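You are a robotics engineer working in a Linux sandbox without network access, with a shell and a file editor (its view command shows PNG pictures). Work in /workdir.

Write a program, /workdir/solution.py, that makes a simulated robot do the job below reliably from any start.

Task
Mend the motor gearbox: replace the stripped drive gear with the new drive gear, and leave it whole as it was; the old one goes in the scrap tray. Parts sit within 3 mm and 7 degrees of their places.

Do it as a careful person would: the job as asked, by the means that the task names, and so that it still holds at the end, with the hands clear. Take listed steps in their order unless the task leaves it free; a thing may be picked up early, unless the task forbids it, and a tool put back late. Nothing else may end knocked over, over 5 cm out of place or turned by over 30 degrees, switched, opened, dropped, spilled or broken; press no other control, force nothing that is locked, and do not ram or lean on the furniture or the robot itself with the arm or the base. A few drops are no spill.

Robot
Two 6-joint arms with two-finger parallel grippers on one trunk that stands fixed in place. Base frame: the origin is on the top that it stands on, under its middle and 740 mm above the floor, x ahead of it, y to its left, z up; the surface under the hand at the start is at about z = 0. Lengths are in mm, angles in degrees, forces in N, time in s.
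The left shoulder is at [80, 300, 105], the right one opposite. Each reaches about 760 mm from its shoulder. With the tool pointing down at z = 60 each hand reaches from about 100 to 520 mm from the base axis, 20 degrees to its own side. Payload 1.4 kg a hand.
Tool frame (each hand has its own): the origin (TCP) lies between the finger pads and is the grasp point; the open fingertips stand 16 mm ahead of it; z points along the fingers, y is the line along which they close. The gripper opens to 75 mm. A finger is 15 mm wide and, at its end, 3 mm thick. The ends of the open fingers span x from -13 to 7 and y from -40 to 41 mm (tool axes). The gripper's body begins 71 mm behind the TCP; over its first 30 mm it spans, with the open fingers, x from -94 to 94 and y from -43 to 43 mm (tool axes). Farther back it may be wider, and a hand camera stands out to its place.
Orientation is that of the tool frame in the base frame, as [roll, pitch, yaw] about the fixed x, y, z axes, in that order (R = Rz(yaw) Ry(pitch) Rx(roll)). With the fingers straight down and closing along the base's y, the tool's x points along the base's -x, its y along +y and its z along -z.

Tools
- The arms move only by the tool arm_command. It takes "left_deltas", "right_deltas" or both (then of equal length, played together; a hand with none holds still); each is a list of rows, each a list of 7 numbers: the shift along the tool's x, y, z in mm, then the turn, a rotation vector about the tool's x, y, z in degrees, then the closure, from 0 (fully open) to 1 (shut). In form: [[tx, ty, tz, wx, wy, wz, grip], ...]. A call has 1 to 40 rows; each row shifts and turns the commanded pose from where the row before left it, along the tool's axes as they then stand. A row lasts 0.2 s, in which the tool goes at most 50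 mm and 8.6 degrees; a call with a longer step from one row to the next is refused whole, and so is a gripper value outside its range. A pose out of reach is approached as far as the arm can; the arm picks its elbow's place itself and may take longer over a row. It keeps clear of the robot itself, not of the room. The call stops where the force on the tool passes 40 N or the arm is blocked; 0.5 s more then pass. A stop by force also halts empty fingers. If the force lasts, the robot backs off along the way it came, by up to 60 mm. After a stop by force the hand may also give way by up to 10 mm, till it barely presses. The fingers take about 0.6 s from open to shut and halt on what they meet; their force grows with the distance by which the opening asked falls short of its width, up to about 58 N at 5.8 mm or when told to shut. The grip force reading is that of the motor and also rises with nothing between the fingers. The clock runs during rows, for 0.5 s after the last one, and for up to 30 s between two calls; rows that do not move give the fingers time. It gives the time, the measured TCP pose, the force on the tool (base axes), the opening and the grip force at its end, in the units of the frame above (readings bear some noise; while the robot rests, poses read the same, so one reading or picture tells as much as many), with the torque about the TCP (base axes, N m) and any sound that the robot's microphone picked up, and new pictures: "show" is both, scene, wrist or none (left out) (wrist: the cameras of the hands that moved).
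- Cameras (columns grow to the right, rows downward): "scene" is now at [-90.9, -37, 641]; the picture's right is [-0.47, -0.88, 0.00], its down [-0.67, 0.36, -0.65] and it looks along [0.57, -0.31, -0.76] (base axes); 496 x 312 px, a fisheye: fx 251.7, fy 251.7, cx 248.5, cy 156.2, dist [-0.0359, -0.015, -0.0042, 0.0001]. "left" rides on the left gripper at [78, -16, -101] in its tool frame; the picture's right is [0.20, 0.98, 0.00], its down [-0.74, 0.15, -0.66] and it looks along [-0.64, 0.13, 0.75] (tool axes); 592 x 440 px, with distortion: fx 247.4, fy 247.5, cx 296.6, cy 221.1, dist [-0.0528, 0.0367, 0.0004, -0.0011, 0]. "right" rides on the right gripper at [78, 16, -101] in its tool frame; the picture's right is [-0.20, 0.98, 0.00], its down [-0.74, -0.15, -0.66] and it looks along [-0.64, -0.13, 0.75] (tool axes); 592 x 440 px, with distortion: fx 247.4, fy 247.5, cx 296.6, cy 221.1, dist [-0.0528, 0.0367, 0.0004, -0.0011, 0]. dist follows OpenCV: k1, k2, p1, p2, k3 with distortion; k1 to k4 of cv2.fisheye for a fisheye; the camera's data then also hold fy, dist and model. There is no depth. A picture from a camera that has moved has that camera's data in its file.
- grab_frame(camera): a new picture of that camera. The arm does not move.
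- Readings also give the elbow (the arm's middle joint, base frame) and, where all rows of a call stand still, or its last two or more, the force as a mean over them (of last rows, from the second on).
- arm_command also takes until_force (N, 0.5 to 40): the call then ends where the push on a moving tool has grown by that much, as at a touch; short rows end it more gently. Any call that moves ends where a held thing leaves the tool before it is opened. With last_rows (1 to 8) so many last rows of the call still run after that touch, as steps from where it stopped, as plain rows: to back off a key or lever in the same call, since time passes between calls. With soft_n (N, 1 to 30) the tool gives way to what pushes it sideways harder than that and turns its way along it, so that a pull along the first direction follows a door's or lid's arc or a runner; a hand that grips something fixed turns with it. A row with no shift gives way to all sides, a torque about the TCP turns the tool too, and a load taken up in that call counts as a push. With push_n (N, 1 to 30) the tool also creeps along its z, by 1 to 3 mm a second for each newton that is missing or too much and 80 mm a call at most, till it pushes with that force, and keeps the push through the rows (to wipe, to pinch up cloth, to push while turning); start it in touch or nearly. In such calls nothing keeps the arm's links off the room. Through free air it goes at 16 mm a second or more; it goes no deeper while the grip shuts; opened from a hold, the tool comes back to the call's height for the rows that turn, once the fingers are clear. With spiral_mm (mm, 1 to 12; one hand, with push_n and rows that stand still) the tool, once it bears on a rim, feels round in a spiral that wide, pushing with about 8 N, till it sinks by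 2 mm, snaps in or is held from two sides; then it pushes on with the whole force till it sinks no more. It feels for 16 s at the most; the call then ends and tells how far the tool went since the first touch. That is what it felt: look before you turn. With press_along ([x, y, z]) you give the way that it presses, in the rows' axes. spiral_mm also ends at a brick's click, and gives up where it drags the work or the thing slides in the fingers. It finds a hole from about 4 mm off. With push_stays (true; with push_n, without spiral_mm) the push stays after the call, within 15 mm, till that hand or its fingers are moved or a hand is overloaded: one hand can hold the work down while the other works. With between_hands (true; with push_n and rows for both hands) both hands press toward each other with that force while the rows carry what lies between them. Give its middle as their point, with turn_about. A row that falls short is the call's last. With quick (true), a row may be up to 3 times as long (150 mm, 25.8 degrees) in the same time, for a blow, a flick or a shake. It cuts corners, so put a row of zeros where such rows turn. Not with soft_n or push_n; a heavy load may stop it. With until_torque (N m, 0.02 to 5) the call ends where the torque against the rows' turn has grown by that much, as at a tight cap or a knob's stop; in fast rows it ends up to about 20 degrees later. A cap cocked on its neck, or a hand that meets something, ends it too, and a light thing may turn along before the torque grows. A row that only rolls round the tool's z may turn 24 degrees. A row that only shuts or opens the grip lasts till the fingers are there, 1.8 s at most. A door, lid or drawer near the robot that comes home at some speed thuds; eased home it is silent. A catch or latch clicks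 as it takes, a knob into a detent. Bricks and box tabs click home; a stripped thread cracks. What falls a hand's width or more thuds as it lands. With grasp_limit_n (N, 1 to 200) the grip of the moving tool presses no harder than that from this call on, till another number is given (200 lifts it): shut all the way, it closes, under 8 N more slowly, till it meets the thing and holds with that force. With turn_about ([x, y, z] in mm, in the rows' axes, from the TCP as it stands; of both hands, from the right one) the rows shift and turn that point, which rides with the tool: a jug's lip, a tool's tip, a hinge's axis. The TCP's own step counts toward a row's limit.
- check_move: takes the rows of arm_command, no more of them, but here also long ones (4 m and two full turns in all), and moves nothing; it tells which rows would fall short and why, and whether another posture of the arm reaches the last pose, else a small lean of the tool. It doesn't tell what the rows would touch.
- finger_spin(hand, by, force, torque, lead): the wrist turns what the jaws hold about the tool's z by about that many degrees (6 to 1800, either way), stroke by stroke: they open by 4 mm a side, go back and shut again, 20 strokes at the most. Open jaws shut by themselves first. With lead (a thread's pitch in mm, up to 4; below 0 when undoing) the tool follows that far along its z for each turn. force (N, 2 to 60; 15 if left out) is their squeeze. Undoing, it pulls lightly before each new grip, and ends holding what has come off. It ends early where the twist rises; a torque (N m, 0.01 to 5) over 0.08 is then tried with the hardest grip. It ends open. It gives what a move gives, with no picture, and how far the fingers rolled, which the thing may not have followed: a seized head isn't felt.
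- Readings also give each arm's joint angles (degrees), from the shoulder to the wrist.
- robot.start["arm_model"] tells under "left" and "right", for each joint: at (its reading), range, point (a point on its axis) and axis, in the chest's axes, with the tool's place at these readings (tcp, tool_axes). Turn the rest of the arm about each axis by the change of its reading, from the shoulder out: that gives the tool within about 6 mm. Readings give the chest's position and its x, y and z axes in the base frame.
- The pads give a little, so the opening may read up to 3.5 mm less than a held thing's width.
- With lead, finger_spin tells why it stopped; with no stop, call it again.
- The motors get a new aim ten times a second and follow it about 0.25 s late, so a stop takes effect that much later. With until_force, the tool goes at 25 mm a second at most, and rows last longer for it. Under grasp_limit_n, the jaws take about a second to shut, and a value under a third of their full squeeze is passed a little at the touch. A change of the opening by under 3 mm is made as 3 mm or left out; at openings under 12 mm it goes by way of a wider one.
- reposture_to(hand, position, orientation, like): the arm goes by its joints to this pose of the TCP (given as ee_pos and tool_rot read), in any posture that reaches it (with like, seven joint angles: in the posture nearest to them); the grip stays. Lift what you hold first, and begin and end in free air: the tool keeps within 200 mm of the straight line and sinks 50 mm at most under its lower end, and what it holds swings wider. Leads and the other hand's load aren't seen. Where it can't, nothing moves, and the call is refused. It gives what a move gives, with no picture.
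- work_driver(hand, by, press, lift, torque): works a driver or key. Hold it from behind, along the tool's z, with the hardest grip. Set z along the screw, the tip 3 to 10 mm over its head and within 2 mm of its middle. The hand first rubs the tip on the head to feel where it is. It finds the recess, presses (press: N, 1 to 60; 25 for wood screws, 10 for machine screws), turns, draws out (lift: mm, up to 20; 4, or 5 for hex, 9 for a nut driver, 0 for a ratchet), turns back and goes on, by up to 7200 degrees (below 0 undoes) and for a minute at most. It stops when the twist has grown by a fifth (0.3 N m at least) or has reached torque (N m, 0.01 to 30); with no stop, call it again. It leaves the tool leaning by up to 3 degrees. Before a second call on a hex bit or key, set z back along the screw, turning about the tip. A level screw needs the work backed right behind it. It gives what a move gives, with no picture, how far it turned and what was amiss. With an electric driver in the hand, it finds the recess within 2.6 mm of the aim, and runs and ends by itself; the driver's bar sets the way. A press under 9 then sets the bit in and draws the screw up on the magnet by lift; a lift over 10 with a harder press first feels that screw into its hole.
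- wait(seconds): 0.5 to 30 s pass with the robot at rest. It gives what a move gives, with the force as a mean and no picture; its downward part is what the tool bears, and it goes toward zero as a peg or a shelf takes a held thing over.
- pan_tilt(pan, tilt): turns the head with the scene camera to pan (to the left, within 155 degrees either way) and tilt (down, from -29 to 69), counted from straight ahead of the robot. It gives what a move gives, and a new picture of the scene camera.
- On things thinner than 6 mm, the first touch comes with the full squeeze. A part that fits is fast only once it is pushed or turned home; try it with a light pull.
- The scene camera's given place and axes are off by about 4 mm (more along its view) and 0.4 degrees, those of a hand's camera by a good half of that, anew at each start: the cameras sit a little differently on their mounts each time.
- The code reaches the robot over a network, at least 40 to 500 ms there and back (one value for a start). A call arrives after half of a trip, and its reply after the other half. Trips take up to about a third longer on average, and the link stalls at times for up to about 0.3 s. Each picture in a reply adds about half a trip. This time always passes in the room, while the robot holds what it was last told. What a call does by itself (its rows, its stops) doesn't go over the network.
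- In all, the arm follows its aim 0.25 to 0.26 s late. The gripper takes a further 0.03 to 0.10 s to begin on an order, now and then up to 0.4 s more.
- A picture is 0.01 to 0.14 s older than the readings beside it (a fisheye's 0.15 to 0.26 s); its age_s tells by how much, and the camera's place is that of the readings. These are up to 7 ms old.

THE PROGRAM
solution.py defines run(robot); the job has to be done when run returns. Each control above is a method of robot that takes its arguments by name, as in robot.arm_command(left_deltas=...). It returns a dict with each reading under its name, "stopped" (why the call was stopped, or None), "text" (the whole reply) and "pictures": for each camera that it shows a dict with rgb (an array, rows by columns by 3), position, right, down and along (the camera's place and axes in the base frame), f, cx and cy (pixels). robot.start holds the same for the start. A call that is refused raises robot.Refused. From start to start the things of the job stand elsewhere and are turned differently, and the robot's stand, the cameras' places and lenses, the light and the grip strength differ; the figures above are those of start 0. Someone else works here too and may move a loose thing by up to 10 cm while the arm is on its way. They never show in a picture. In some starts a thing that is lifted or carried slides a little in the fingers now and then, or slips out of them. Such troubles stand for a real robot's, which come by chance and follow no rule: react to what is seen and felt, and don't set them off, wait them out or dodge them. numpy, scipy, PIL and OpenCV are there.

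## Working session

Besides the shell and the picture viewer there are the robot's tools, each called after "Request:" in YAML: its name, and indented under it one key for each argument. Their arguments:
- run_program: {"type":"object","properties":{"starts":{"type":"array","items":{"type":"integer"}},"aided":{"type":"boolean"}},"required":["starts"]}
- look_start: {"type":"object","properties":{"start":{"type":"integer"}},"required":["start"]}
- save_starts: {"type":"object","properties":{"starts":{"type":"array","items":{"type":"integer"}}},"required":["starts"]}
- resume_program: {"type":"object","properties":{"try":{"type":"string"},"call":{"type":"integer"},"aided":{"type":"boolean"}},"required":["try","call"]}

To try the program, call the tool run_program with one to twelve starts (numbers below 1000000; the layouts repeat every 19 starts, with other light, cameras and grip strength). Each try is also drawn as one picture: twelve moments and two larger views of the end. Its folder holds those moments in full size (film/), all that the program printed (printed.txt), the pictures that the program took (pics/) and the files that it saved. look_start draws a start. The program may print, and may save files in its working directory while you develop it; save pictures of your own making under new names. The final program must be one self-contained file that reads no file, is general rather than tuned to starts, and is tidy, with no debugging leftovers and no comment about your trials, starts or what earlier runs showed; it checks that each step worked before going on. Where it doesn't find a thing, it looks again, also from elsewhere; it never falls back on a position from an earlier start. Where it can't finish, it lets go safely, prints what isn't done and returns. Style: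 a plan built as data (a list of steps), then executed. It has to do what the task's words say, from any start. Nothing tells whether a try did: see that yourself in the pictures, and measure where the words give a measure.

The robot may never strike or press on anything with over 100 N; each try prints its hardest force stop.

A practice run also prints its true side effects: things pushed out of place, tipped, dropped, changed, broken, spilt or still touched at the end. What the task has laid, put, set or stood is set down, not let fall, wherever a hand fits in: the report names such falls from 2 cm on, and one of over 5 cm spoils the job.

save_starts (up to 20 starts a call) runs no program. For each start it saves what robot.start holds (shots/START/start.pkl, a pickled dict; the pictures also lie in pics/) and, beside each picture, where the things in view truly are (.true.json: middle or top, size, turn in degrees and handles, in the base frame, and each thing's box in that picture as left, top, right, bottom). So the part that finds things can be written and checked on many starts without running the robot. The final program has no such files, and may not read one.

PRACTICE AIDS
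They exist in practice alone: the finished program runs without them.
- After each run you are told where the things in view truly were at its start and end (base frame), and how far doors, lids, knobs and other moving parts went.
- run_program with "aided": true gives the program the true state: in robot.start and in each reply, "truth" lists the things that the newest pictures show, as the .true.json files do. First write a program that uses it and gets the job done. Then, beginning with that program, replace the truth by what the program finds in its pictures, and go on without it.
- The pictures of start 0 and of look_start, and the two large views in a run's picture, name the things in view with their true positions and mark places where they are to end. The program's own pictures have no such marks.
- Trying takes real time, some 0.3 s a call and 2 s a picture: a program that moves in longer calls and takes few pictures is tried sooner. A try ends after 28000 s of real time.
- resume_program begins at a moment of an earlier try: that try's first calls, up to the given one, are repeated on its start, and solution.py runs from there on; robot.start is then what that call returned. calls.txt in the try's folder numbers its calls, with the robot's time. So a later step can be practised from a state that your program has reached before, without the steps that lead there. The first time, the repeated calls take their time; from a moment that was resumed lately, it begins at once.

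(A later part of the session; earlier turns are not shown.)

```bash
cd /workdir && cat src/d_view.py src/e_belief.py
```

```text
# ----------------------------------------------------------------------------- pictures

class View:
    """One picture with its lens and its camera's pose; `blinds` are convex bodies that hide what lies behind them."""

    def __init__(self, picture, eye, blinds=()):
        self.eye = eye
        self.focal = np.array([picture["f"], picture["fy"]])
        self.centre = np.array([picture["cx"], picture["cy"]]) - 0.5
        self.dist = np.asarray(picture["dist"], float)
        self.fisheye = picture["model"] == "fisheye"
        self.blinds, self.scene = list(blinds), []
        rgb = np.asarray(picture["rgb"], np.float32)
        self.size = np.array(rgb.shape[1::-1])
        self.smooth = cv2.GaussianBlur(rgb, (0, 0), 0.6)
        self.tones = {}

    def tone(self, blur):
        if blur not in self.tones:
            self.tones[blur] = cv2.GaussianBlur(tone(self.smooth), (0, 0), blur)
        return self.tones[blur]

    def project(self, points):
        k = self.dist
        if self.fisheye:
            radius = np.maximum(np.hypot(points[..., 0], points[..., 1]), 1e-9)
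            angle = np.arctan2(radius, points[..., 2])
            flat = points[..., :2] * (angle * np.polyval([*k[::-1], 1], angle ** 2) / radius)[..., None]
        else:
            x, y = (np.clip(points[..., i] / np.maximum(points[..., 2], 1.0), -2, 2) for i in (0, 1))
            r2 = x * x + y * y
            gain = 1 + r2 * (k[0] + r2 * (k[1] + r2 * k[4]))
            flat = np.stack([x * gain + 2 * k[2] * x * y + k[3] * (r2 + 2 * x * x),
                             y * gain + 2 * k[3] * x * y + k[2] * (r2 + 2 * y * y)], axis=-1)
        return self.centre + self.focal * flat

    def inside(self, pixels, margin=5):
        return ((pixels > margin) & (pixels < self.size - 1 - margin)).all(axis=-1)

    def hides(self, points):
        """Which of these points in the camera's frame lie behind a blind?"""
        hidden = np.zeros(len(points), bool)
        for planes in self.blinds:
            hidden |= entry(planes, np.zeros(3), points)[0] < 1
        return hidden

    @staticmethod
    def read(image, pixels):
        return cv2.remap(image, np.ascontiguousarray(pixels, np.float32), None, cv2.INTER_LINEAR,
                         borderMode=cv2.BORDER_REPLICATE)


def cast(rays, shapes, poses, up):
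    """The distance and the tone of the first solid that each ray meets."""
    depth = np.full(len(rays), np.inf)
    tones = np.tile(TONES["table"][0], (len(rays), 1))
    for solids, pose in zip(shapes, poses):
        eye, local = inverse(pose)[:3, 3], rays @ pose[:3, :3]
        for solid in solids:
            ahead = solid.middle - eye
            near = np.flatnonzero(local @ ahead > np.sqrt(max(ahead @ ahead - solid.bound ** 2, 0)))
            if len(near):
                at, plane = entry(solid.planes, eye, local[near], solid.hollow)
                nearer = at < depth[near]
                depth[near[nearer]] = at[nearer]
                lit = np.clip(solid.planes[plane[nearer], :3] @ (up @ pose[:3, :3]), 0, 1)
                tones[near[nearer]] = np.c_[lit, 1 - lit] @ TONES[solid.colour]
    return depth, tones


class Edges:
    """Pieces of edge in the camera's frame, each with the step of tone expected across it."""

    def __init__(self, view, points, runs, steps, body, line):
        self.points, self.step, self.body, self.line = points, steps, body, line
        self.pixels = view.project(points)
        self.slopes = np.stack([view.project(points + axis) - self.pixels for axis in 0.1 * np.eye(3)],
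                               axis=-1) / 0.1
        along = np.einsum("nij,nj->ni", self.slopes, runs)
        self.normal = unit(along[:, ::-1] * (-1, 1))
        self.length = np.linalg.norm(along, axis=1)

    def motion(self, twists):
        """Pixels moved for a unit of each parameter, given each body's (shift, turn) for it."""
        twist = twists[self.body]
        moved = twist[:, :, :3] + np.cross(twist[:, :, 3:], self.points[:, None])
        return self.slopes @ moved.transpose(0, 2, 1)

    def likeness(self, view, moves, gap, chosen=slice(None)):
        """How like the expected steps of tone those in the picture are, from -1 to 1."""
        image, pixels = view.tone(gap / 2), (self.pixels[chosen] + moves).astype(np.float32)
        aside, step = (gap * self.normal[chosen]).astype(np.float32), self.step[chosen].astype(np.float32)
        seen = view.read(image, pixels + aside) - view.read(image, pixels - aside)
        return 2 * dot(seen, step) / (dot(seen, seen) + dot(step, step) + 0.01)

    def match(self, view, spread):
        """For each piece, the offset along its normal to the likeliest edge, and its worth."""
        offsets = np.arange(-np.ceil(2.5 * spread) - 2, np.ceil(2.5 * spread) + 2.1, 0.5)
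        line = self.pixels[:, None] + offsets[None, :, None] * self.normal[:, None]
        along = (self.normal[:, ::-1] * (1, -1))[:, None]
        profile = sum(view.read(view.smooth, line + s * along) for s in (-1, 0, 1)) / 3
        strength = np.linalg.norm(profile[:, 3:-1] - profile[:, 1:-3], axis=-1)
        before, peak, after = strength[:, :-2], strength[:, 1:-1], strength[:, 2:]
        tones = tone(profile)
        seen, step = tones[:, 6:] - tones[:, :-6], self.step[:, None]
        agree = dot(seen, step) / np.sqrt((dot(seen, seen) + 0.003) * (dot(step, step) + 0.003))
        sure = np.clip(np.linalg.norm(step, axis=-1) / 0.3, 0, 1)
        worth = (1 - sure) * 0.6 + sure * np.clip(agree, 0, 1) ** 2
        worth = worth * peak ** 2 / (peak ** 2 + 100) * ((peak >= before) & (peak > after))
        best = (worth * np.exp(-0.5 * (offsets[3:-3] / spread) ** 2)).argmax(axis=1)
        at = np.arange(len(best)), best
        bend = np.minimum(before[at] - 2 * peak[at] + after[at], -1e-6)
        return offsets[3:-3][best] + 0.25 * np.clip((before[at] - after[at]) / bend, -1, 1), worth[at]


def pieces(shapes, poses):
    """All pieces of edge of the shapes: their middles, runs, bodies and lines."""
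    points, runs, bodies = [], [], []
    for body, (solids, pose) in enumerate(zip(shapes, poses)):
        eye = inverse(pose)[:3, 3]
        for solid in solids:
            for middles, steps in solid.samples(eye):
                points.append(carry(pose, middles))
                runs.append(steps @ pose[:3, :3].T)
                bodies.append(body)
    lines = np.repeat(np.arange(len(runs)), [len(steps) for steps in runs])
    return np.vstack(points), np.vstack(runs), np.array(bodies)[lines], lines


def sight(view, shapes, poses, first=None):
    """The edges that the shapes, or the `first` few of them, would show at these poses in the camera's frame."""
    points, runs, body, line = pieces(shapes[:first], poses)
    strides = np.clip(2.5 * np.linalg.norm(points, axis=1) // (np.linalg.norm(runs, axis=1) * view.focal[0]), 1, 8)
    runs = runs * strides[:, None]
    kept = np.flatnonzero((np.arange(len(runs)) % strides == 0) & (points[:, 2] > 20) & view.inside(view.project(points)))
    rays, distance = unit(points[kept]), np.linalg.norm(points[kept], axis=1)
    aside = unit(np.cross(rays, runs[kept])) * 1.3 / view.focal[0]
    depths, tones = cast(unit(np.vstack([rays, rays + aside, rays - aside])), shapes, poses, view.eye[2, :3])
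    depths, tones = depths.reshape(3, -1), tones.reshape(3, -1, 3)
    clear = (depths[0] > distance - 1.2) & (depths[1:].max(axis=0) > distance - 3) & ~view.hides(points[kept])
    kept = kept[clear]
    return Edges(view, points[kept], runs[kept], (tones[1] - tones[2])[clear], body[kept], line[kept])


def twists_of(place, values):
    """Each body's motion in the camera's frame for a unit of each parameter."""
    backs = np.array([inverse(pose) for pose in place(values)])
    change = np.array([place(values + step) for step in 0.01 * np.eye(len(values))]) @ backs - np.eye(4)
    return change[:, :, (0, 1, 2, 2, 0, 1), (3, 3, 3, 1, 2, 0)].transpose(1, 0, 2) / 0.01


def search(view, see, place, mean, cov, rng):
    """The likeliest parameters within the whole doubt `cov`, by narrowing random trials."""
    values, spread, weigh = mean, cov, np.linalg.inv(cov)
    edges = None
    for gap in (6, 6, 4, 4, 3, 2, 2):
        if edges is None:
            edges = see(place(values))
            weight = edges.length * np.clip(np.linalg.norm(edges.step, axis=1), 0, 0.5)
            if weight.sum() < 5:
                break
            chosen = rng.choice(len(weight), 250, p=weight / weight.sum())
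            motion = edges.motion(twists_of(place, values))[chosen].reshape(-1, len(mean))
            seen = motion.T @ motion / len(chosen)
        if np.sqrt((seen * spread).sum()) < max(gap / 3, 1.5):
            continue
        trials = rng.standard_normal((1200, len(mean))) @ np.linalg.cholesky(spread).T
        trials[0] = 0
        moves = (trials @ motion.T).reshape(len(trials), -1, 2)
        off = values + trials - mean
        score = edges.likeness(view, moves, gap, chosen).mean(axis=1) - 0.003 * ((off @ weigh) * off).sum(axis=1)
        best = trials[np.argsort(-score)[:40]]
        step = best[:6].mean(axis=0)
        scatter = ((best - step) @ seen * (best - step)).sum(axis=1).mean()
        values, edges = values + step, None
        spread = np.linalg.inv(weigh + seen * 6 / max(scatter, 0.5 * gap ** 2))
    return values


@dataclass
class Fit:
    values: np.ndarray
    cov: np.ndarray
    shown: np.ndarray  # for each body, the pixels of edge that it should show
    found: np.ndarray  # and the share of them that the picture bears out
    weakest: tuple  # these two for all bodies together, across the direction in which they are least

    def score(self):
        return self.shown @ (self.found - 0.3)


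def refine(view, see, place, mean, cov, values, spreads=(3, 2, 1.3, 1, 0.8)):
    """Settles the parameters on the picture's edges, as a Kalman update of (mean, cov)."""
    weigh, twists = np.linalg.inv(cov), twists_of(place, values)
    for spread in spreads:
        edges = see(place(values))
        if len(edges.body) < 10:
            return Fit(mean, cov, np.zeros(len(twists)), np.zeros(len(twists)), (0, 0))
        offset, worth = edges.match(view, spread)
        slope = np.einsum("ni,nik->nk", edges.normal, edges.motion(twists))
        share = edges.length / (4 + np.bincount(edges.line, edges.length)[edges.line] / 12)
        change = np.zeros(len(values))
        for _ in range(4):
            miss = offset - slope @ change
            weight = share * worth / (1 + (miss / (0.7 * spread)) ** 2) ** 2 / 0.5 ** 2
            gain = weigh + slope.T @ (slope * weight[:, None])
            change = np.linalg.solve(gain, slope.T @ (weight * offset) + weigh @ (mean - values))
        values = values + change
    clear = edges.length * np.clip(np.linalg.norm(edges.step, axis=1) / 0.3, 0.1, 1)
    met = clear * (np.abs(miss) < 1.0) * (worth > 0.25)
    shown, found = (np.bincount(edges.body, lengths, len(twists)) for lengths in (clear, met))
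    facing = 2 * (edges.normal @ np.array([bearing(angle)[:2] for angle in range(0, 180, 30)]).T) ** 2
    weakest = (clear @ facing).min(), (met @ facing / (clear @ facing + 1)).min()
    return Fit(values, np.linalg.inv(gain), shown, found / np.maximum(shown, 1), weakest)


# ----------------------------------------------------------------------------- belief

class Belief:
    """Blocks of corrections to the arms and to the things' places, with their joint covariance."""

    def __init__(self):
        self.mean, self.cov = np.zeros(0), np.zeros((0, 0))

    def add(self, doubt):
        self.mean = np.r_[self.mean, np.zeros(len(doubt))]
        self.cov = block_diag(self.cov, np.diag(np.square(doubt, dtype=float)))
        return np.arange(len(self.mean) - len(doubt), len(self.mean))

    def blur(self, block, doubt):
        self.cov[block, block] += np.square(doubt)

    def fade(self, block, keep, doubt):
        """Keeps the share `keep` of what was learnt about a block that strays by `doubt`."""
        keep = np.broadcast_to(keep, len(block))
        self.mean[block] *= keep
        self.cov[block] *= keep[:, None]
        self.cov[:, block] *= keep
        self.blur(block, np.sqrt(1 - keep ** 2) * doubt)

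    def part(self, chosen):
        return self.mean[chosen], self.cov[np.ix_(chosen, chosen)]

    def learn(self, chosen, mean, cov):
        """Takes in a better estimate of the chosen entries."""
        old_mean, old_cov = self.part(chosen)
        gain = np.linalg.solve(old_cov, self.cov[chosen]).T
        self.mean = self.mean + gain @ (mean - old_mean)
        self.cov = self.cov + gain @ (cov - old_cov) @ gain.T
        self.cov = (self.cov + self.cov.T) / 2

    def observe(self, slopes, seen, doubt):
        """Takes in measurements that are linear in the state."""
        gain = np.linalg.solve(slopes @ self.cov @ slopes.T + np.diag(np.square(doubt)), slopes @ self.cov).T
        self.mean = self.mean + gain @ (seen - slopes @ self.mean)
        self.cov = self.cov - gain @ slopes @ self.cov


def flat(shift, yaw=0.0):
    """The doubt about a thing that stands on a level face."""
    return np.maximum((shift, shift, 0.05, 0.02, 0.02, yaw), 0.02)


class Thing:
    """A rigid thing at the place `seat` on its parent: another thing, a hand, or None for the table."""

    def __init__(self, name, belief):
        self.name, self.shape, self.belief = name, SHAPES[name], belief
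        self.block = belief.add(np.ones(6))
        self.parent, self.seat, self.doubt, self.pivot = None, None, None, None
        self.last_seen, self.strayed = None, False
        self.height = max(solid.z1 for solid in self.shape)
        self.outline = np.vstack([np.c_[rim, np.full(len(rim), z)] for solid in self.shape for z in (solid.z0, solid.z1)
                                  for rim in [solid.rim[::1 + len(solid.rim) // 16]]])
        self.radius = np.linalg.norm(self.outline[:, :2], axis=1).max()
        self.middle = frame((MOTOR if name == "case" else 0, 0, self.height / 2))

    def put(self, parent, seat, doubt, pivot=frame()):
        """Sets its place anew, with a doubt that is given along and about the axes of `pivot`."""
        self.parent, self.seat, self.doubt, self.pivot = parent, seat, np.asarray(doubt, float), pivot
        self.belief.fade(self.block, 0.0, self.doubt)

    def lose(self):
        if self.known():
            self.last_seen, self.strayed = self.pose(), True
            self.put(None, None, self.doubt)

    def pose(self, state=None):
        state = self.belief.mean if state is None else state
        local = self.seat @ self.pivot @ nudge(state[self.block]) @ inverse(self.pivot)
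        return local if self.parent is None else self.parent.pose(state) @ local

    def seat_on(self, carrier):
        """Its pose in the frame of a thing that it rides on."""
        local = self.seat @ self.pivot @ nudge(self.belief.mean[self.block]) @ inverse(self.pivot)
        return local if self.parent is carrier else self.parent.seat_on(carrier) @ local

    def centre(self, pose):
        return (pose @ self.middle)[:3, 3]

    def turned(self, pose, by):
        """A pose of it, turned about its middle and in its own axes."""
        return pose @ self.middle @ frame(rotation=turn(by)) @ inverse(self.middle)

    def blocks(self):
        """The entries of the belief that its pose depends on."""
        return self.block if self.parent is None else np.r_[self.block, self.parent.blocks()]

    def known(self):
        return all(thing.seat is not None for thing in self.lineage())

    def lineage(self):
        """The things that it rides on, from the table up, and itself."""
        return (self.parent.lineage() if isinstance(self.parent, Thing) else []) + [self]


def socket_of(part, parent):
    return SOCKETS.get((part.name, parent.name)) if isinstance(parent, Thing) else None


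def pose_of(parent):
    return np.eye(4) if parent is None else parent.pose()
```

```bash
cd /workdir && cat src/f_arm.py src/g_bench.py
```

```text
# ----------------------------------------------------------------------------- arms

class Mishap(Exception):
    """Something did not go as planned; another try may succeed."""


class Stuck(Exception):
    """The job cannot go on."""


FINGER = np.array([(-50.9, 2.2, -35), (-17.8, 0, 2.2), (-5.3, 0, 16), (5.1, 0, 16),  # its outline, y from the pad
                   (5.7, 2.6, 16.2), (5.9, 7.4, -11.4), (6.1, 20.5, -43)])
FINGER_HULLS = (np.array([(-17.8, 0, 2.2), (-5.3, 0, 16), (5.7, 0, 16), (5.7, 2.6, 16.2), (-5.3, 2.6, 16),
                          (5.9, 7.4, -11.4), (5.9, 0, -11.4), (-30, 0, -11.4), (-30, 3, -11.4)]),
                np.array([(5.9, 7.4, -11.4), (5.9, 0, -11.4), (-30, 0, -11.4), (-30, 3, -11.4),
                          (6.3, 26, -56), (6.3, 0, -56), (-66, 0, -56), (-66, 6, -56)]))
PALM = np.array([(x, y, z) for x in (-70, 14) for y in (-70, 70) for z in (-140, -50)], float)
FINGER_BALLS = np.array([(4, 1.5, 14.5, 4.5), (-4, 1.5, 14.5, 4.5), (2, 3, 2, 7), (-14, 2, 2, 6),
                         (1, 5, -14, 10), (-13, 4, -14, 9), (-28, 3, -14, 8), (-4, 10, -35, 16), (-25, 8, -35, 14),
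                         (-45, 4, -35, 12), (-6, 13, -56, 20), (-30, 11, -56, 18), (-56, 7, -56, 17)])
BODY_BALLS = np.array([*((x, y, -64, 18) for x in (-60, -40, -20, 0) for y in (-32, 0, 32)),
                       *((x, y, -86, 25) for x in (-79, -53, -27, 0) for y in (-28, 0, 28)),
                       (-44, 0, -125, 55), (-44, 0, -175, 55), (25, 0, -103, 24), (50, 0, -102, 28)])
WRIST = (-45, 0, -165)  # in the tool's frame
FULL_WIDTH = 75.0
JOINTS = [0, 1, 3, 4, 5, 6]
OFFSET_DOUBT = (0.6, 0.7, 0.7, 2.5, 2.2, 2.2)  # degrees between the motors' readings and the links
SLACK_DOUBT = np.array((0.18, 0.12, 0.15, 0.2, 0.2, 0.2))  # and the part of that which comes and goes
SLACK_TRAVEL = np.array((0.6, 15, 15, 15, 1, 1))  # degrees of a joint's motion in which its slack changes
FRICTION = (0.16, 0.41, 0.5, 0.38, 0.25, 0.25)  # degrees by which a joint trails its command
SMALL_TIPS = np.arange(0, 8, 0.5)  # degrees by which a pose may be missed at the end of a joint's range
STIFFNESS = np.array((80, 80, 80, 10, 10, 10))  # N m a radian


class Arm:
    """One arm: where its tool truly is, and how to get it to a true pose in spite of its soft joints."""

    def __init__(self, robot, side, belief):
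        self.robot, self.side, self.belief = robot, side, belief
        model, chest = robot.start["arm_model"][side], np.array(robot.start["chest position"])
        self.rest, self.limits = np.array(model["at"])[JOINTS], np.array(model["range"])[JOINTS]
        self.points, self.axes = np.array(model["point"])[JOINTS] + chest, unit(np.array(model["axis"])[JOINTS])
        self.tip = frame(model["tcp"] + chest, Rotation.from_matrix(np.array(model["tool_axes"]).T).as_matrix())
        self.outward = 1 if side == "left" else -1
        self.mount = frame((78, -16 * self.outward, -99.5), turn((0, 0, 90 - 11.72 * self.outward)) @ turn((-41.05, 0, 0)))
        self.offsets, self.shift = belief.add(OFFSET_DOUBT), belief.add((3, 3, 3))
        self.tilt, self.reach, self.slack = belief.add((0.6, 0.6)), belief.add((1, 1, 1)), belief.add(SLACK_DOUBT)
        self.servo = Belief()
        self.friction, self.droop, self.load = (self.servo.add(doubt) for doubt in ([0.1] * 6, [0.15] * 6, [0.0]))
        self.servo.mean[self.friction] = FRICTION
        self.joints, self.opening = None, FULL_WIDTH
        self.held, self.held_width, self.offers = None, 0.0, False
        self.note(robot.start)
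        self.aim = self.reading
        self.lever = self.chain(self.joints)[1][:3]

    def chain(self, joints):
        """The tool's pose at these joint angles, and its motion for a degree of each."""
        pose, points, axes = np.eye(4), np.empty((6, 3)), np.empty((6, 3))
        for i, (point, axis) in enumerate(zip(self.points, self.axes)):
            points[i], axes[i] = pose[:3, :3] @ point + pose[:3, 3], pose[:3, :3] @ axis
            rotation = turn(axis * (joints[i] - self.rest[i]))
            pose = pose @ frame(point - rotation @ point, rotation)
        pose = pose @ self.tip
        return pose, np.vstack([np.radians(np.cross(axes, pose[:3, 3] - points)).T, axes.T])

    def solve(self, pose, joints):
        """The joint angles of a pose, from near `joints`; None where there are none."""
        scale = np.array((1, 1, 1, 3, 3, 3))
        for _ in range(25):
            reached, motion = self.chain(joints)
            miss, motion = scale * gap_between(reached, pose), scale[:, None] * motion
            if np.linalg.norm(miss) < 0.01:
                return joints
            step = np.linalg.solve(motion.T @ motion + 0.003 * np.eye(6), motion.T @ miss)
            joints = joints + step * min(1, 25 / np.abs(step).max())
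        return None

    def errors(self, state):
        """What takes the readings to the truth: joint offsets, a frame before the arm and one after it."""
        tilt = nudge(np.r_[0, 0, 0, state[self.tilt], 0])
        foot = frame(self.tip[:3, 3] + state[self.shift] - self.lever @ state[self.offsets])
        return state[self.offsets] + state[self.slack], foot @ tilt @ frame(-self.tip[:3, 3]), frame(state[self.reach])

    def pose(self, state=None, joints=None):
        offsets, before, after = self.errors(self.belief.mean if state is None else state)
        return before @ self.chain((self.joints if joints is None else joints) + offsets)[0] @ after

    def blocks(self):
        return np.r_[self.offsets, self.shift, self.tilt, self.reach, self.slack]

    def joints_for(self, pose, near=None, margin=1.0, tips=(0,)):
        """The readings at which the tool truly has this pose, tipped outward by the first of `tips` that will do."""
        course = self.polar(pose[:3, 3])[0]
        if near is None:
            swing = self.polar(carry(pose, WRIST))[0]
            wrist = turn((0, 0, -swing)) @ pose[:3, :3] @ tool_axes(0, 90).T
            pitch, yaw, roll = Rotation.from_matrix(wrist).as_euler("YXZ", degrees=True)
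            near = np.array((0, 15, 100, 65 + pitch, 90, 0)) + self.outward * np.array((-swing, 0, 0, 0, yaw, roll))
        offsets, before, after = self.errors(self.belief.mean)
        for tip in tips:
            tipped = frame(pose[:3, 3], turn(-tip * bearing(course + 90)) @ pose[:3, :3])
            joints = self.solve(inverse(before) @ tipped @ inverse(after), near + offsets)
            if joints is not None and (np.abs(joints - offsets - self.limits.mean(axis=1))
                                       < np.ptp(self.limits, axis=1) / 2 - margin).all():
                return joints - offsets
        return None

    def polar(self, point):
        """A point's heading from the arm's foot, and its distance."""
        away = point[:2] - self.points[0, :2]
        return heading(away), float(np.linalg.norm(away))

    def note(self, reply):
        side, before = self.side, self.joints
        self.reading = frame(reply[f"{side}_ee_pos"],
                             Rotation.from_euler("xyz", reply[f"{side}_tool_rot"], degrees=True).as_matrix())
        rough = np.array(reply[f"{side}_joint angles"])[JOINTS]
        fine = self.solve(self.reading, rough)
        self.joints = rough if fine is None else fine
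        self.width, self.force = reply[f"{side}_grip_width"], np.array(reply[f"{side}_contact_force"])
        self.picture = reply["pictures"].get(side)
        if before is not None:
            self.belief.fade(self.slack, 0.97 * np.exp(-np.abs(self.joints - before) / SLACK_TRAVEL), SLACK_DOUBT)

    def send(self, aims, look):
        """Plays commanded poses, one to a row."""
        closure = float(np.clip(1 - self.opening / FULL_WIDTH, 0, 1))
        for first in range(0, len(aims), 40):
            poses = [self.aim, *aims[first:first + 40]]
            steps = (inverse(before) @ after for before, after in zip(poses, poses[1:]))
            rows = [[*step[:3, 3].tolist(), *turn_of(step[:3, :3]).tolist(), closure] for step in steps]
            try:
                reply = self.robot.arm_command(**{f"{self.side}_deltas": rows},
                                               show="wrist" if look and first + 40 >= len(aims) else "none")
            except self.robot.Refused as refusal:
                raise Mishap(f"a move of the {self.side} hand was refused: {refusal}") from refusal
            self.note(reply)
            stopped = reply["stopped"] or "out of reach" in reply["text"] and "out of reach"
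            self.aim = self.reading if stopped else poses[-1]
            if self.slipped():
                raise Mishap(f"the {self.held.name} slipped from the fingers")
            if stopped:
                raise Mishap(f"the {self.side} hand halted: {stopped}")

    def slipped(self):
        return self.held is not None and abs(self.width - self.held_width) > 3.5

    def bear(self, weight):
        """From now on the hand bears about this weight."""
        self.servo.fade(self.load, 0.0, 0.2 * weight)
        self.servo.mean[self.load] = weight

    def lead(self, joints, lean):
        """How far each joint's command must lead it, for a unit of each of the servo's figures."""
        give = self.chain(joints)[1][2] * np.degrees(np.degrees(1e-3)) / STIFFNESS
        return np.c_[np.diag(lean), np.eye(6), give]

    def command(self, joints, lean, press=0.0):
        lead = self.lead(joints, lean)
        return joints + lead @ self.servo.mean - lead[:, -1] * press

    def through(self, poses):
        """The joint angles from here through these true poses."""
        path = [self.joints]
        for pose in poses:
            path.append(self.joints_for(pose, path[-1], tips=SMALL_TIPS))
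            if path[-1] is None:
                raise Mishap(f"the {self.side} hand cannot reach {pose[:3, 3].round()}")

    def play(self, rows, press=None, look=True):
        """Goes through joint angles, one to a row, pressing down by `press` newtons in each."""
        aims, lean, start = [], np.zeros(6), self.joints
        for before, joints, push in zip([start, *rows], rows, np.broadcast_to(0 if press is None else press, len(rows))):
            lean = np.clip(lean + (joints - before) / 0.1, -1, 1)
            aims.append(self.chain(self.command(joints, lean, push))[0])
        self.send(aims, look)
        if press is None:
            self.servo.blur(self.droop, 0.06 + 0.015 * np.minimum(np.abs(rows[-1] - start), 10))
            self.servo.observe(self.lead(rows[-1], lean), self.command(rows[-1], lean) - self.joints,
                               np.where(np.abs(lean) > 0.9, 0.13, 0.5))

    def follow(self, path, pace=35.0, press=None, look=True):
        """Follows a path of joint angles, easing in and out; it ends pressing down by `press` newtons."""
        poses = [self.chain(joints)[0] for joints in path]
        ends = np.cumsum([0, *(span(a, b) for a, b in zip(poses, poses[1:]))])
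        marks = [0.0]
        while marks[-1] < ends[-1]:
            done, left = marks[-1], ends[-1] - marks[-1]
            marks.append(done + min(pace, 5 + 0.8 * done, 1.2 + 0.45 * left))
        if press:
            press, marks = np.r_[np.zeros(len(marks) - 1), press / 2, press], marks + 2 * marks[-1:]
        self.play(np.array([np.interp(marks[1:], ends, column) for column in path.T]).T, press, look)

    def go(self, goal, **options):
        """Takes the tool straight to a true pose."""
        start = self.pose()
        shares = np.linspace(0, 1, 2 + int(span(start, goal) / 8))[1:]
        self.follow(self.through([toward(start, goal, share) for share in shares]), **options)

    def balls(self, width):
        """Balls that hold the hand with some room to spare: their middles in the tool's frame, and their radii."""
        fingers = [(FINGER_BALLS + (0, width / 2, 0, 0)) * (1, side, 1, 1) for side in (1, -1)]
        return np.vstack([*fingers, BODY_BALLS, (*carry(self.mount, (0, 0, -10)), 36)])

    def grip(self, width, look=True):
        """Lets the joints go slack where they are, then opens or shuts the fingers."""
        self.opening = width
        self.send([self.chain(self.command(self.joints, np.zeros(6)))[0]] * 4, look)

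    def snap(self):
        """A picture from where the hand now rests."""
        if self.picture is None:
            self.picture = self.robot.grab_frame(camera=self.side)["pictures"][self.side]
        return self.picture

    def blinds(self, width, back):
        """The fingers and the palm as convex bodies; `back` takes the tool's frame to a camera's."""
        hulls = [(hull + (0, width / 2, 0)) * (1, side, 1) for hull in FINGER_HULLS for side in (1, -1)]
        return [ConvexHull(carry(back, hull)).equations - (0, 0, 0, 1.2) for hull in [*hulls, PALM]]

    def view(self):
        return View(self.snap(), self.eye(), self.blinds(self.width, inverse(self.mount)))

    def eye(self, state=None):
        return self.pose(state) @ self.mount

    def find_mount(self, rng):
        """Finds how the camera sits on the hand from the outline of the open fingers."""
        view, points, runs, lines = View(self.snap(), self.eye()), [], [], []
        for side in (1, -1):
            corners = (FINGER + (0, self.width / 2, 0)) * (1, side, 1)
            for start, end in zip(corners, corners[1:]):
                count = 2 + int(np.linalg.norm(end - start) / 3)
                points += [start + (end - start) * (i + 0.5) / count for i in range(count)]
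                runs += [(start - end) * side / count] * count
                lines += [len(lines)] * count
        steps, lines = np.tile((0.5, 0, 0), (len(lines), 1)), np.array(lines)

        def see(poses):
            return Edges(view, carry(poses[0], points), runs @ poses[0][:3, :3].T, steps, 0 * lines, lines)

        def place(values):
            return [inverse(self.mount @ nudge(values))]

        mean, cov = np.zeros(6), np.diag((2.5, 2.5, 2.5, 0.25, 0.25, 0.25)) ** 2
        fit = max((refine(view, see, place, mean, cov, search(view, see, place, mean, cov, rng)) for _ in range(2)),
                  key=lambda fit: fit.found[0])
        if fit.found[0] > 0.65:
            self.mount = self.mount @ nudge(fit.values)
        return fit.found[0] > 0.65


class Head:
    """The scene camera."""
    held = None

    def __init__(self, robot, belief):
        self.robot, self.belief, self.picture = robot, belief, robot.start["pictures"]["scene"]
        self.block = belief.add((4, 4, 6, 0.4, 0.4, 0.4))

    def aim_at(self, point):
        away = np.asarray(point) - self.picture["position"]
        tilt = np.degrees(np.arctan2(-away[2], np.hypot(*away[:2])))
        self.picture = self.robot.pan_tilt(pan=heading(away), tilt=float(min(tilt, 68)))["pictures"]["scene"]
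        self.picture = self.robot.grab_frame(camera="scene")["pictures"]["scene"]

    def blocks(self):
        return self.block

    def eye(self, state=None):
        axes = Rotation.from_matrix(np.array([self.picture[key] for key in ("right", "down", "along")]).T)
        state = self.belief.mean if state is None else state
        return frame(self.picture["position"], axes.as_matrix()) @ nudge(state[self.block])

    def view(self):
        return View(self.picture, self.eye())



# ----------------------------------------------------------------------------- the bench as it is seen

SLIDE_DOUBT = np.array((4, 0.5, 4, 5, 5, 1))  # of a part that has slid in the fingers
ENOUGH = 40  # pixels of edge from which a thing can be judged
SURE = 0.45  # the share of them that must be borne out for a new place to be believed
FAINT = 0.3  # the share below which a thing is left out of a fit
GONE = 0.12  # and the share below which it has gone from its place


class Lost(Mishap):
    """A thing is not where it was believed to be."""

    def __init__(self, thing):
        super().__init__(f"the {thing.name} is not where it was")
        self.thing = thing


class Bench:
    """The arms, the head and the things, kept up to date by every picture."""

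    def __init__(self, robot):
        self.belief, self.rng = Belief(), np.random.default_rng(0)
        self.arms = [Arm(robot, side, self.belief) for side in ("left", "right")]
        self.head = Head(robot, self.belief)
        self.things = things = {name: Thing(name, self.belief) for name in SHAPES}
        self.seen = {}
        things["rest"].put(things["board"], frame((7.7, 62.3, 0)), flat(2))
        things["leaflet"].put(things["easel"], frame(UP * 2, turn((62, 0, 0))), flat(0.1))
        for name in STANCES:
            self.mount(things[name], things["spares" if name == "new gear" else "case"])

    def mount(self, part, parent):
        """Takes a part to be in its socket."""
        doubt = {"armature": (0.3, 0.3, 0.1, 0.5, 0.5, 0.02), "cover": flat(0.4, 0.7), "coil": flat(1.2)}
        part.put(parent, frame(SOCKETS[part.name, parent.name].place), doubt.get(part.name, flat(0.4)))

    def known(self):
        return [thing for thing in self.things.values() if thing.known()]

    def other(self, arm):
        return self.arms[arm is self.arms[0]]

    def nearest(self, point):
        return sorted(self.arms, key=lambda arm: arm.polar(point)[1])

    def sockets(self, part):
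        """The things that have a socket for a part, each with the part's pose in it."""
        parents = (thing for thing in self.known() if socket_of(part, thing))
        return {parent: parent.pose() @ frame(socket_of(part, parent).place) for parent in parents}

    def obstacles(self):
        """The things at rest with their poses; a missing part counts as being in each of its sockets."""
        for thing in self.things.values():
            if thing.seat is None:
                yield from ((thing, pose) for pose in self.sockets(thing).values())
            elif thing.known() and not isinstance(thing.parent, Arm):
                yield thing, thing.pose()

    def floors(self, points):
        """For each point, the thing over whose floor it is (None for the table), and that floor's height."""
        under, heights = np.full(len(points), None), np.zeros(len(points))
        for name, (height, *half) in FLOORS.items():
            thing = self.things[name]
            if thing.known():
                on = (np.abs(carry(inverse(thing.pose()), points)[:, :2]) < half).all(axis=1)
                under[on], heights[on] = thing, height
        return under, heights

    def adopt(self, thing, pose):
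        """Takes a missing thing to be at the pose that a search has found."""
        if thing.name not in STANCES:
            return thing.put(None, upright(*pose[:2, 3], heading(pose[:3, 0])), flat(8, 6))
        if thing.name not in ONE_WAY_UP and pose[2, 2] < 0:
            pose = thing.turned(pose, (180, 0, 0))
        is_round = not STANCES[thing.name][0].period
        for parent, place in self.sockets(thing).items():
            gap = gap_between(place, pose)
            if np.linalg.norm(gap[:3]) < 3.5 and (lean_of(pose) if is_round else np.linalg.norm(gap[3:])) < 7:
                return self.mount(thing, parent)
        if is_round:
            pose = thing.turned(pose, UP * heading(-pose[2, :2]))
        stance, foot = footing(thing.name, pose)
        height, doubt = self.floors(foot[None, :3, 3])[1][0], (3, 3, 2, 4, 4, 4 * bool(stance.period) + 0.02)
        if lean_of(foot) < 7 and abs(foot[2, 3] - height) < 3:
            foot, doubt = upright(*foot[:2, 3], heading(foot[:3, 0]), height), flat(3, 4 * bool(stance.period))
        return thing.put(None, foot @ stance.pose(), doubt, inverse(stance.pose()))

    def in_view(self, view):
        back = inverse(view.eye)
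        outlines = {thing: carry(back @ thing.pose(), thing.outline) for thing in self.known()}
        return [thing for thing, points in outlines.items()
                if (view.inside(view.project(points), -30) & (points[:, 2] > 20)).any()]

    def fit(self, camera, view, things):
        """Fits the camera's and the things' places to a picture, within their doubts."""
        chosen = np.unique(np.concatenate([camera.blocks(), *(thing.blocks() for thing in things)]))
        shapes = [thing.shape for thing in things]

        def place(values):
            state = self.belief.mean.copy()
            state[chosen] = values
            back = inverse(camera.eye(state))
            return [back @ thing.pose(state) for thing in things]

        def see(poses):
            return sight(view, shapes, poses)

        mean, cov = self.belief.part(chosen)
        return chosen, refine(view, see, place, mean, cov, search(view, see, place, mean, cov, self.rng))

    def correct(self, camera, view, things):
        """Corrects the belief by a picture, allowing for things that were nudged or have slid."""
        chosen, fit = self.fit(camera, view, things)
        freed = set()
        for i, scale in product(np.argsort(-fit.shown), (1, 2.5)):
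            thing, cov = things[i], self.belief.cov.copy()
            held = isinstance(thing.parent, Arm)
            loose = not socket_of(thing, thing.parent) and thing.name != "rest"
            if loose and fit.shown[i] > ENOUGH and fit.found[i] < (SURE * held if scale > 1 else 1 if held else 0.6):
                self.belief.blur(thing.block, scale * (SLIDE_DOUBT if held else flat(6, 4)))
                other = self.fit(camera, view, things)[1]
                if other.found[i] > max(fit.found[i] + 0.1, SURE) and other.score() > fit.score():
                    fit = other
                    freed.add(thing)
                else:
                    self.belief.cov = cov
        self.seen = {thing: found for thing, shown, found in zip(things, fit.shown, fit.found) if shown > ENOUGH}
        present = [thing for thing in things if self.seen.get(thing, 1) > FAINT]
        if present and len(present) < len(things):
            chosen, fit = self.fit(camera, view, present)
        if present and fit.found @ fit.shown > SURE * fit.shown.sum():
            self.belief.learn(chosen, fit.values, fit.cov)
            for part in freed & {arm.held for arm in self.arms}:
                part.put(part.parent, part.seat_on(part.parent), part.doubt, part.pivot)

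    def look(self, camera):
        """Learns from a camera's newest picture, and gives it with the things that are known to be in it."""
        view, self.seen = camera.view(), {}
        if camera.held:
            camera.held.put(camera, camera.held.seat, camera.held.doubt, camera.held.pivot)
        for arm in self.arms:
            if arm.offers and arm is not camera:
                view.blinds += arm.blinds(arm.width, inverse(view.eye) @ arm.pose())
        things = [thing for thing in self.in_view(view) if thing.lineage()[0].name != "easel"]
        if things:
            self.correct(camera, view, things)
        view.eye = camera.eye()
        view.scene = [(thing.shape, inverse(view.eye) @ thing.pose()) for thing in self.in_view(view)]
        return view
```

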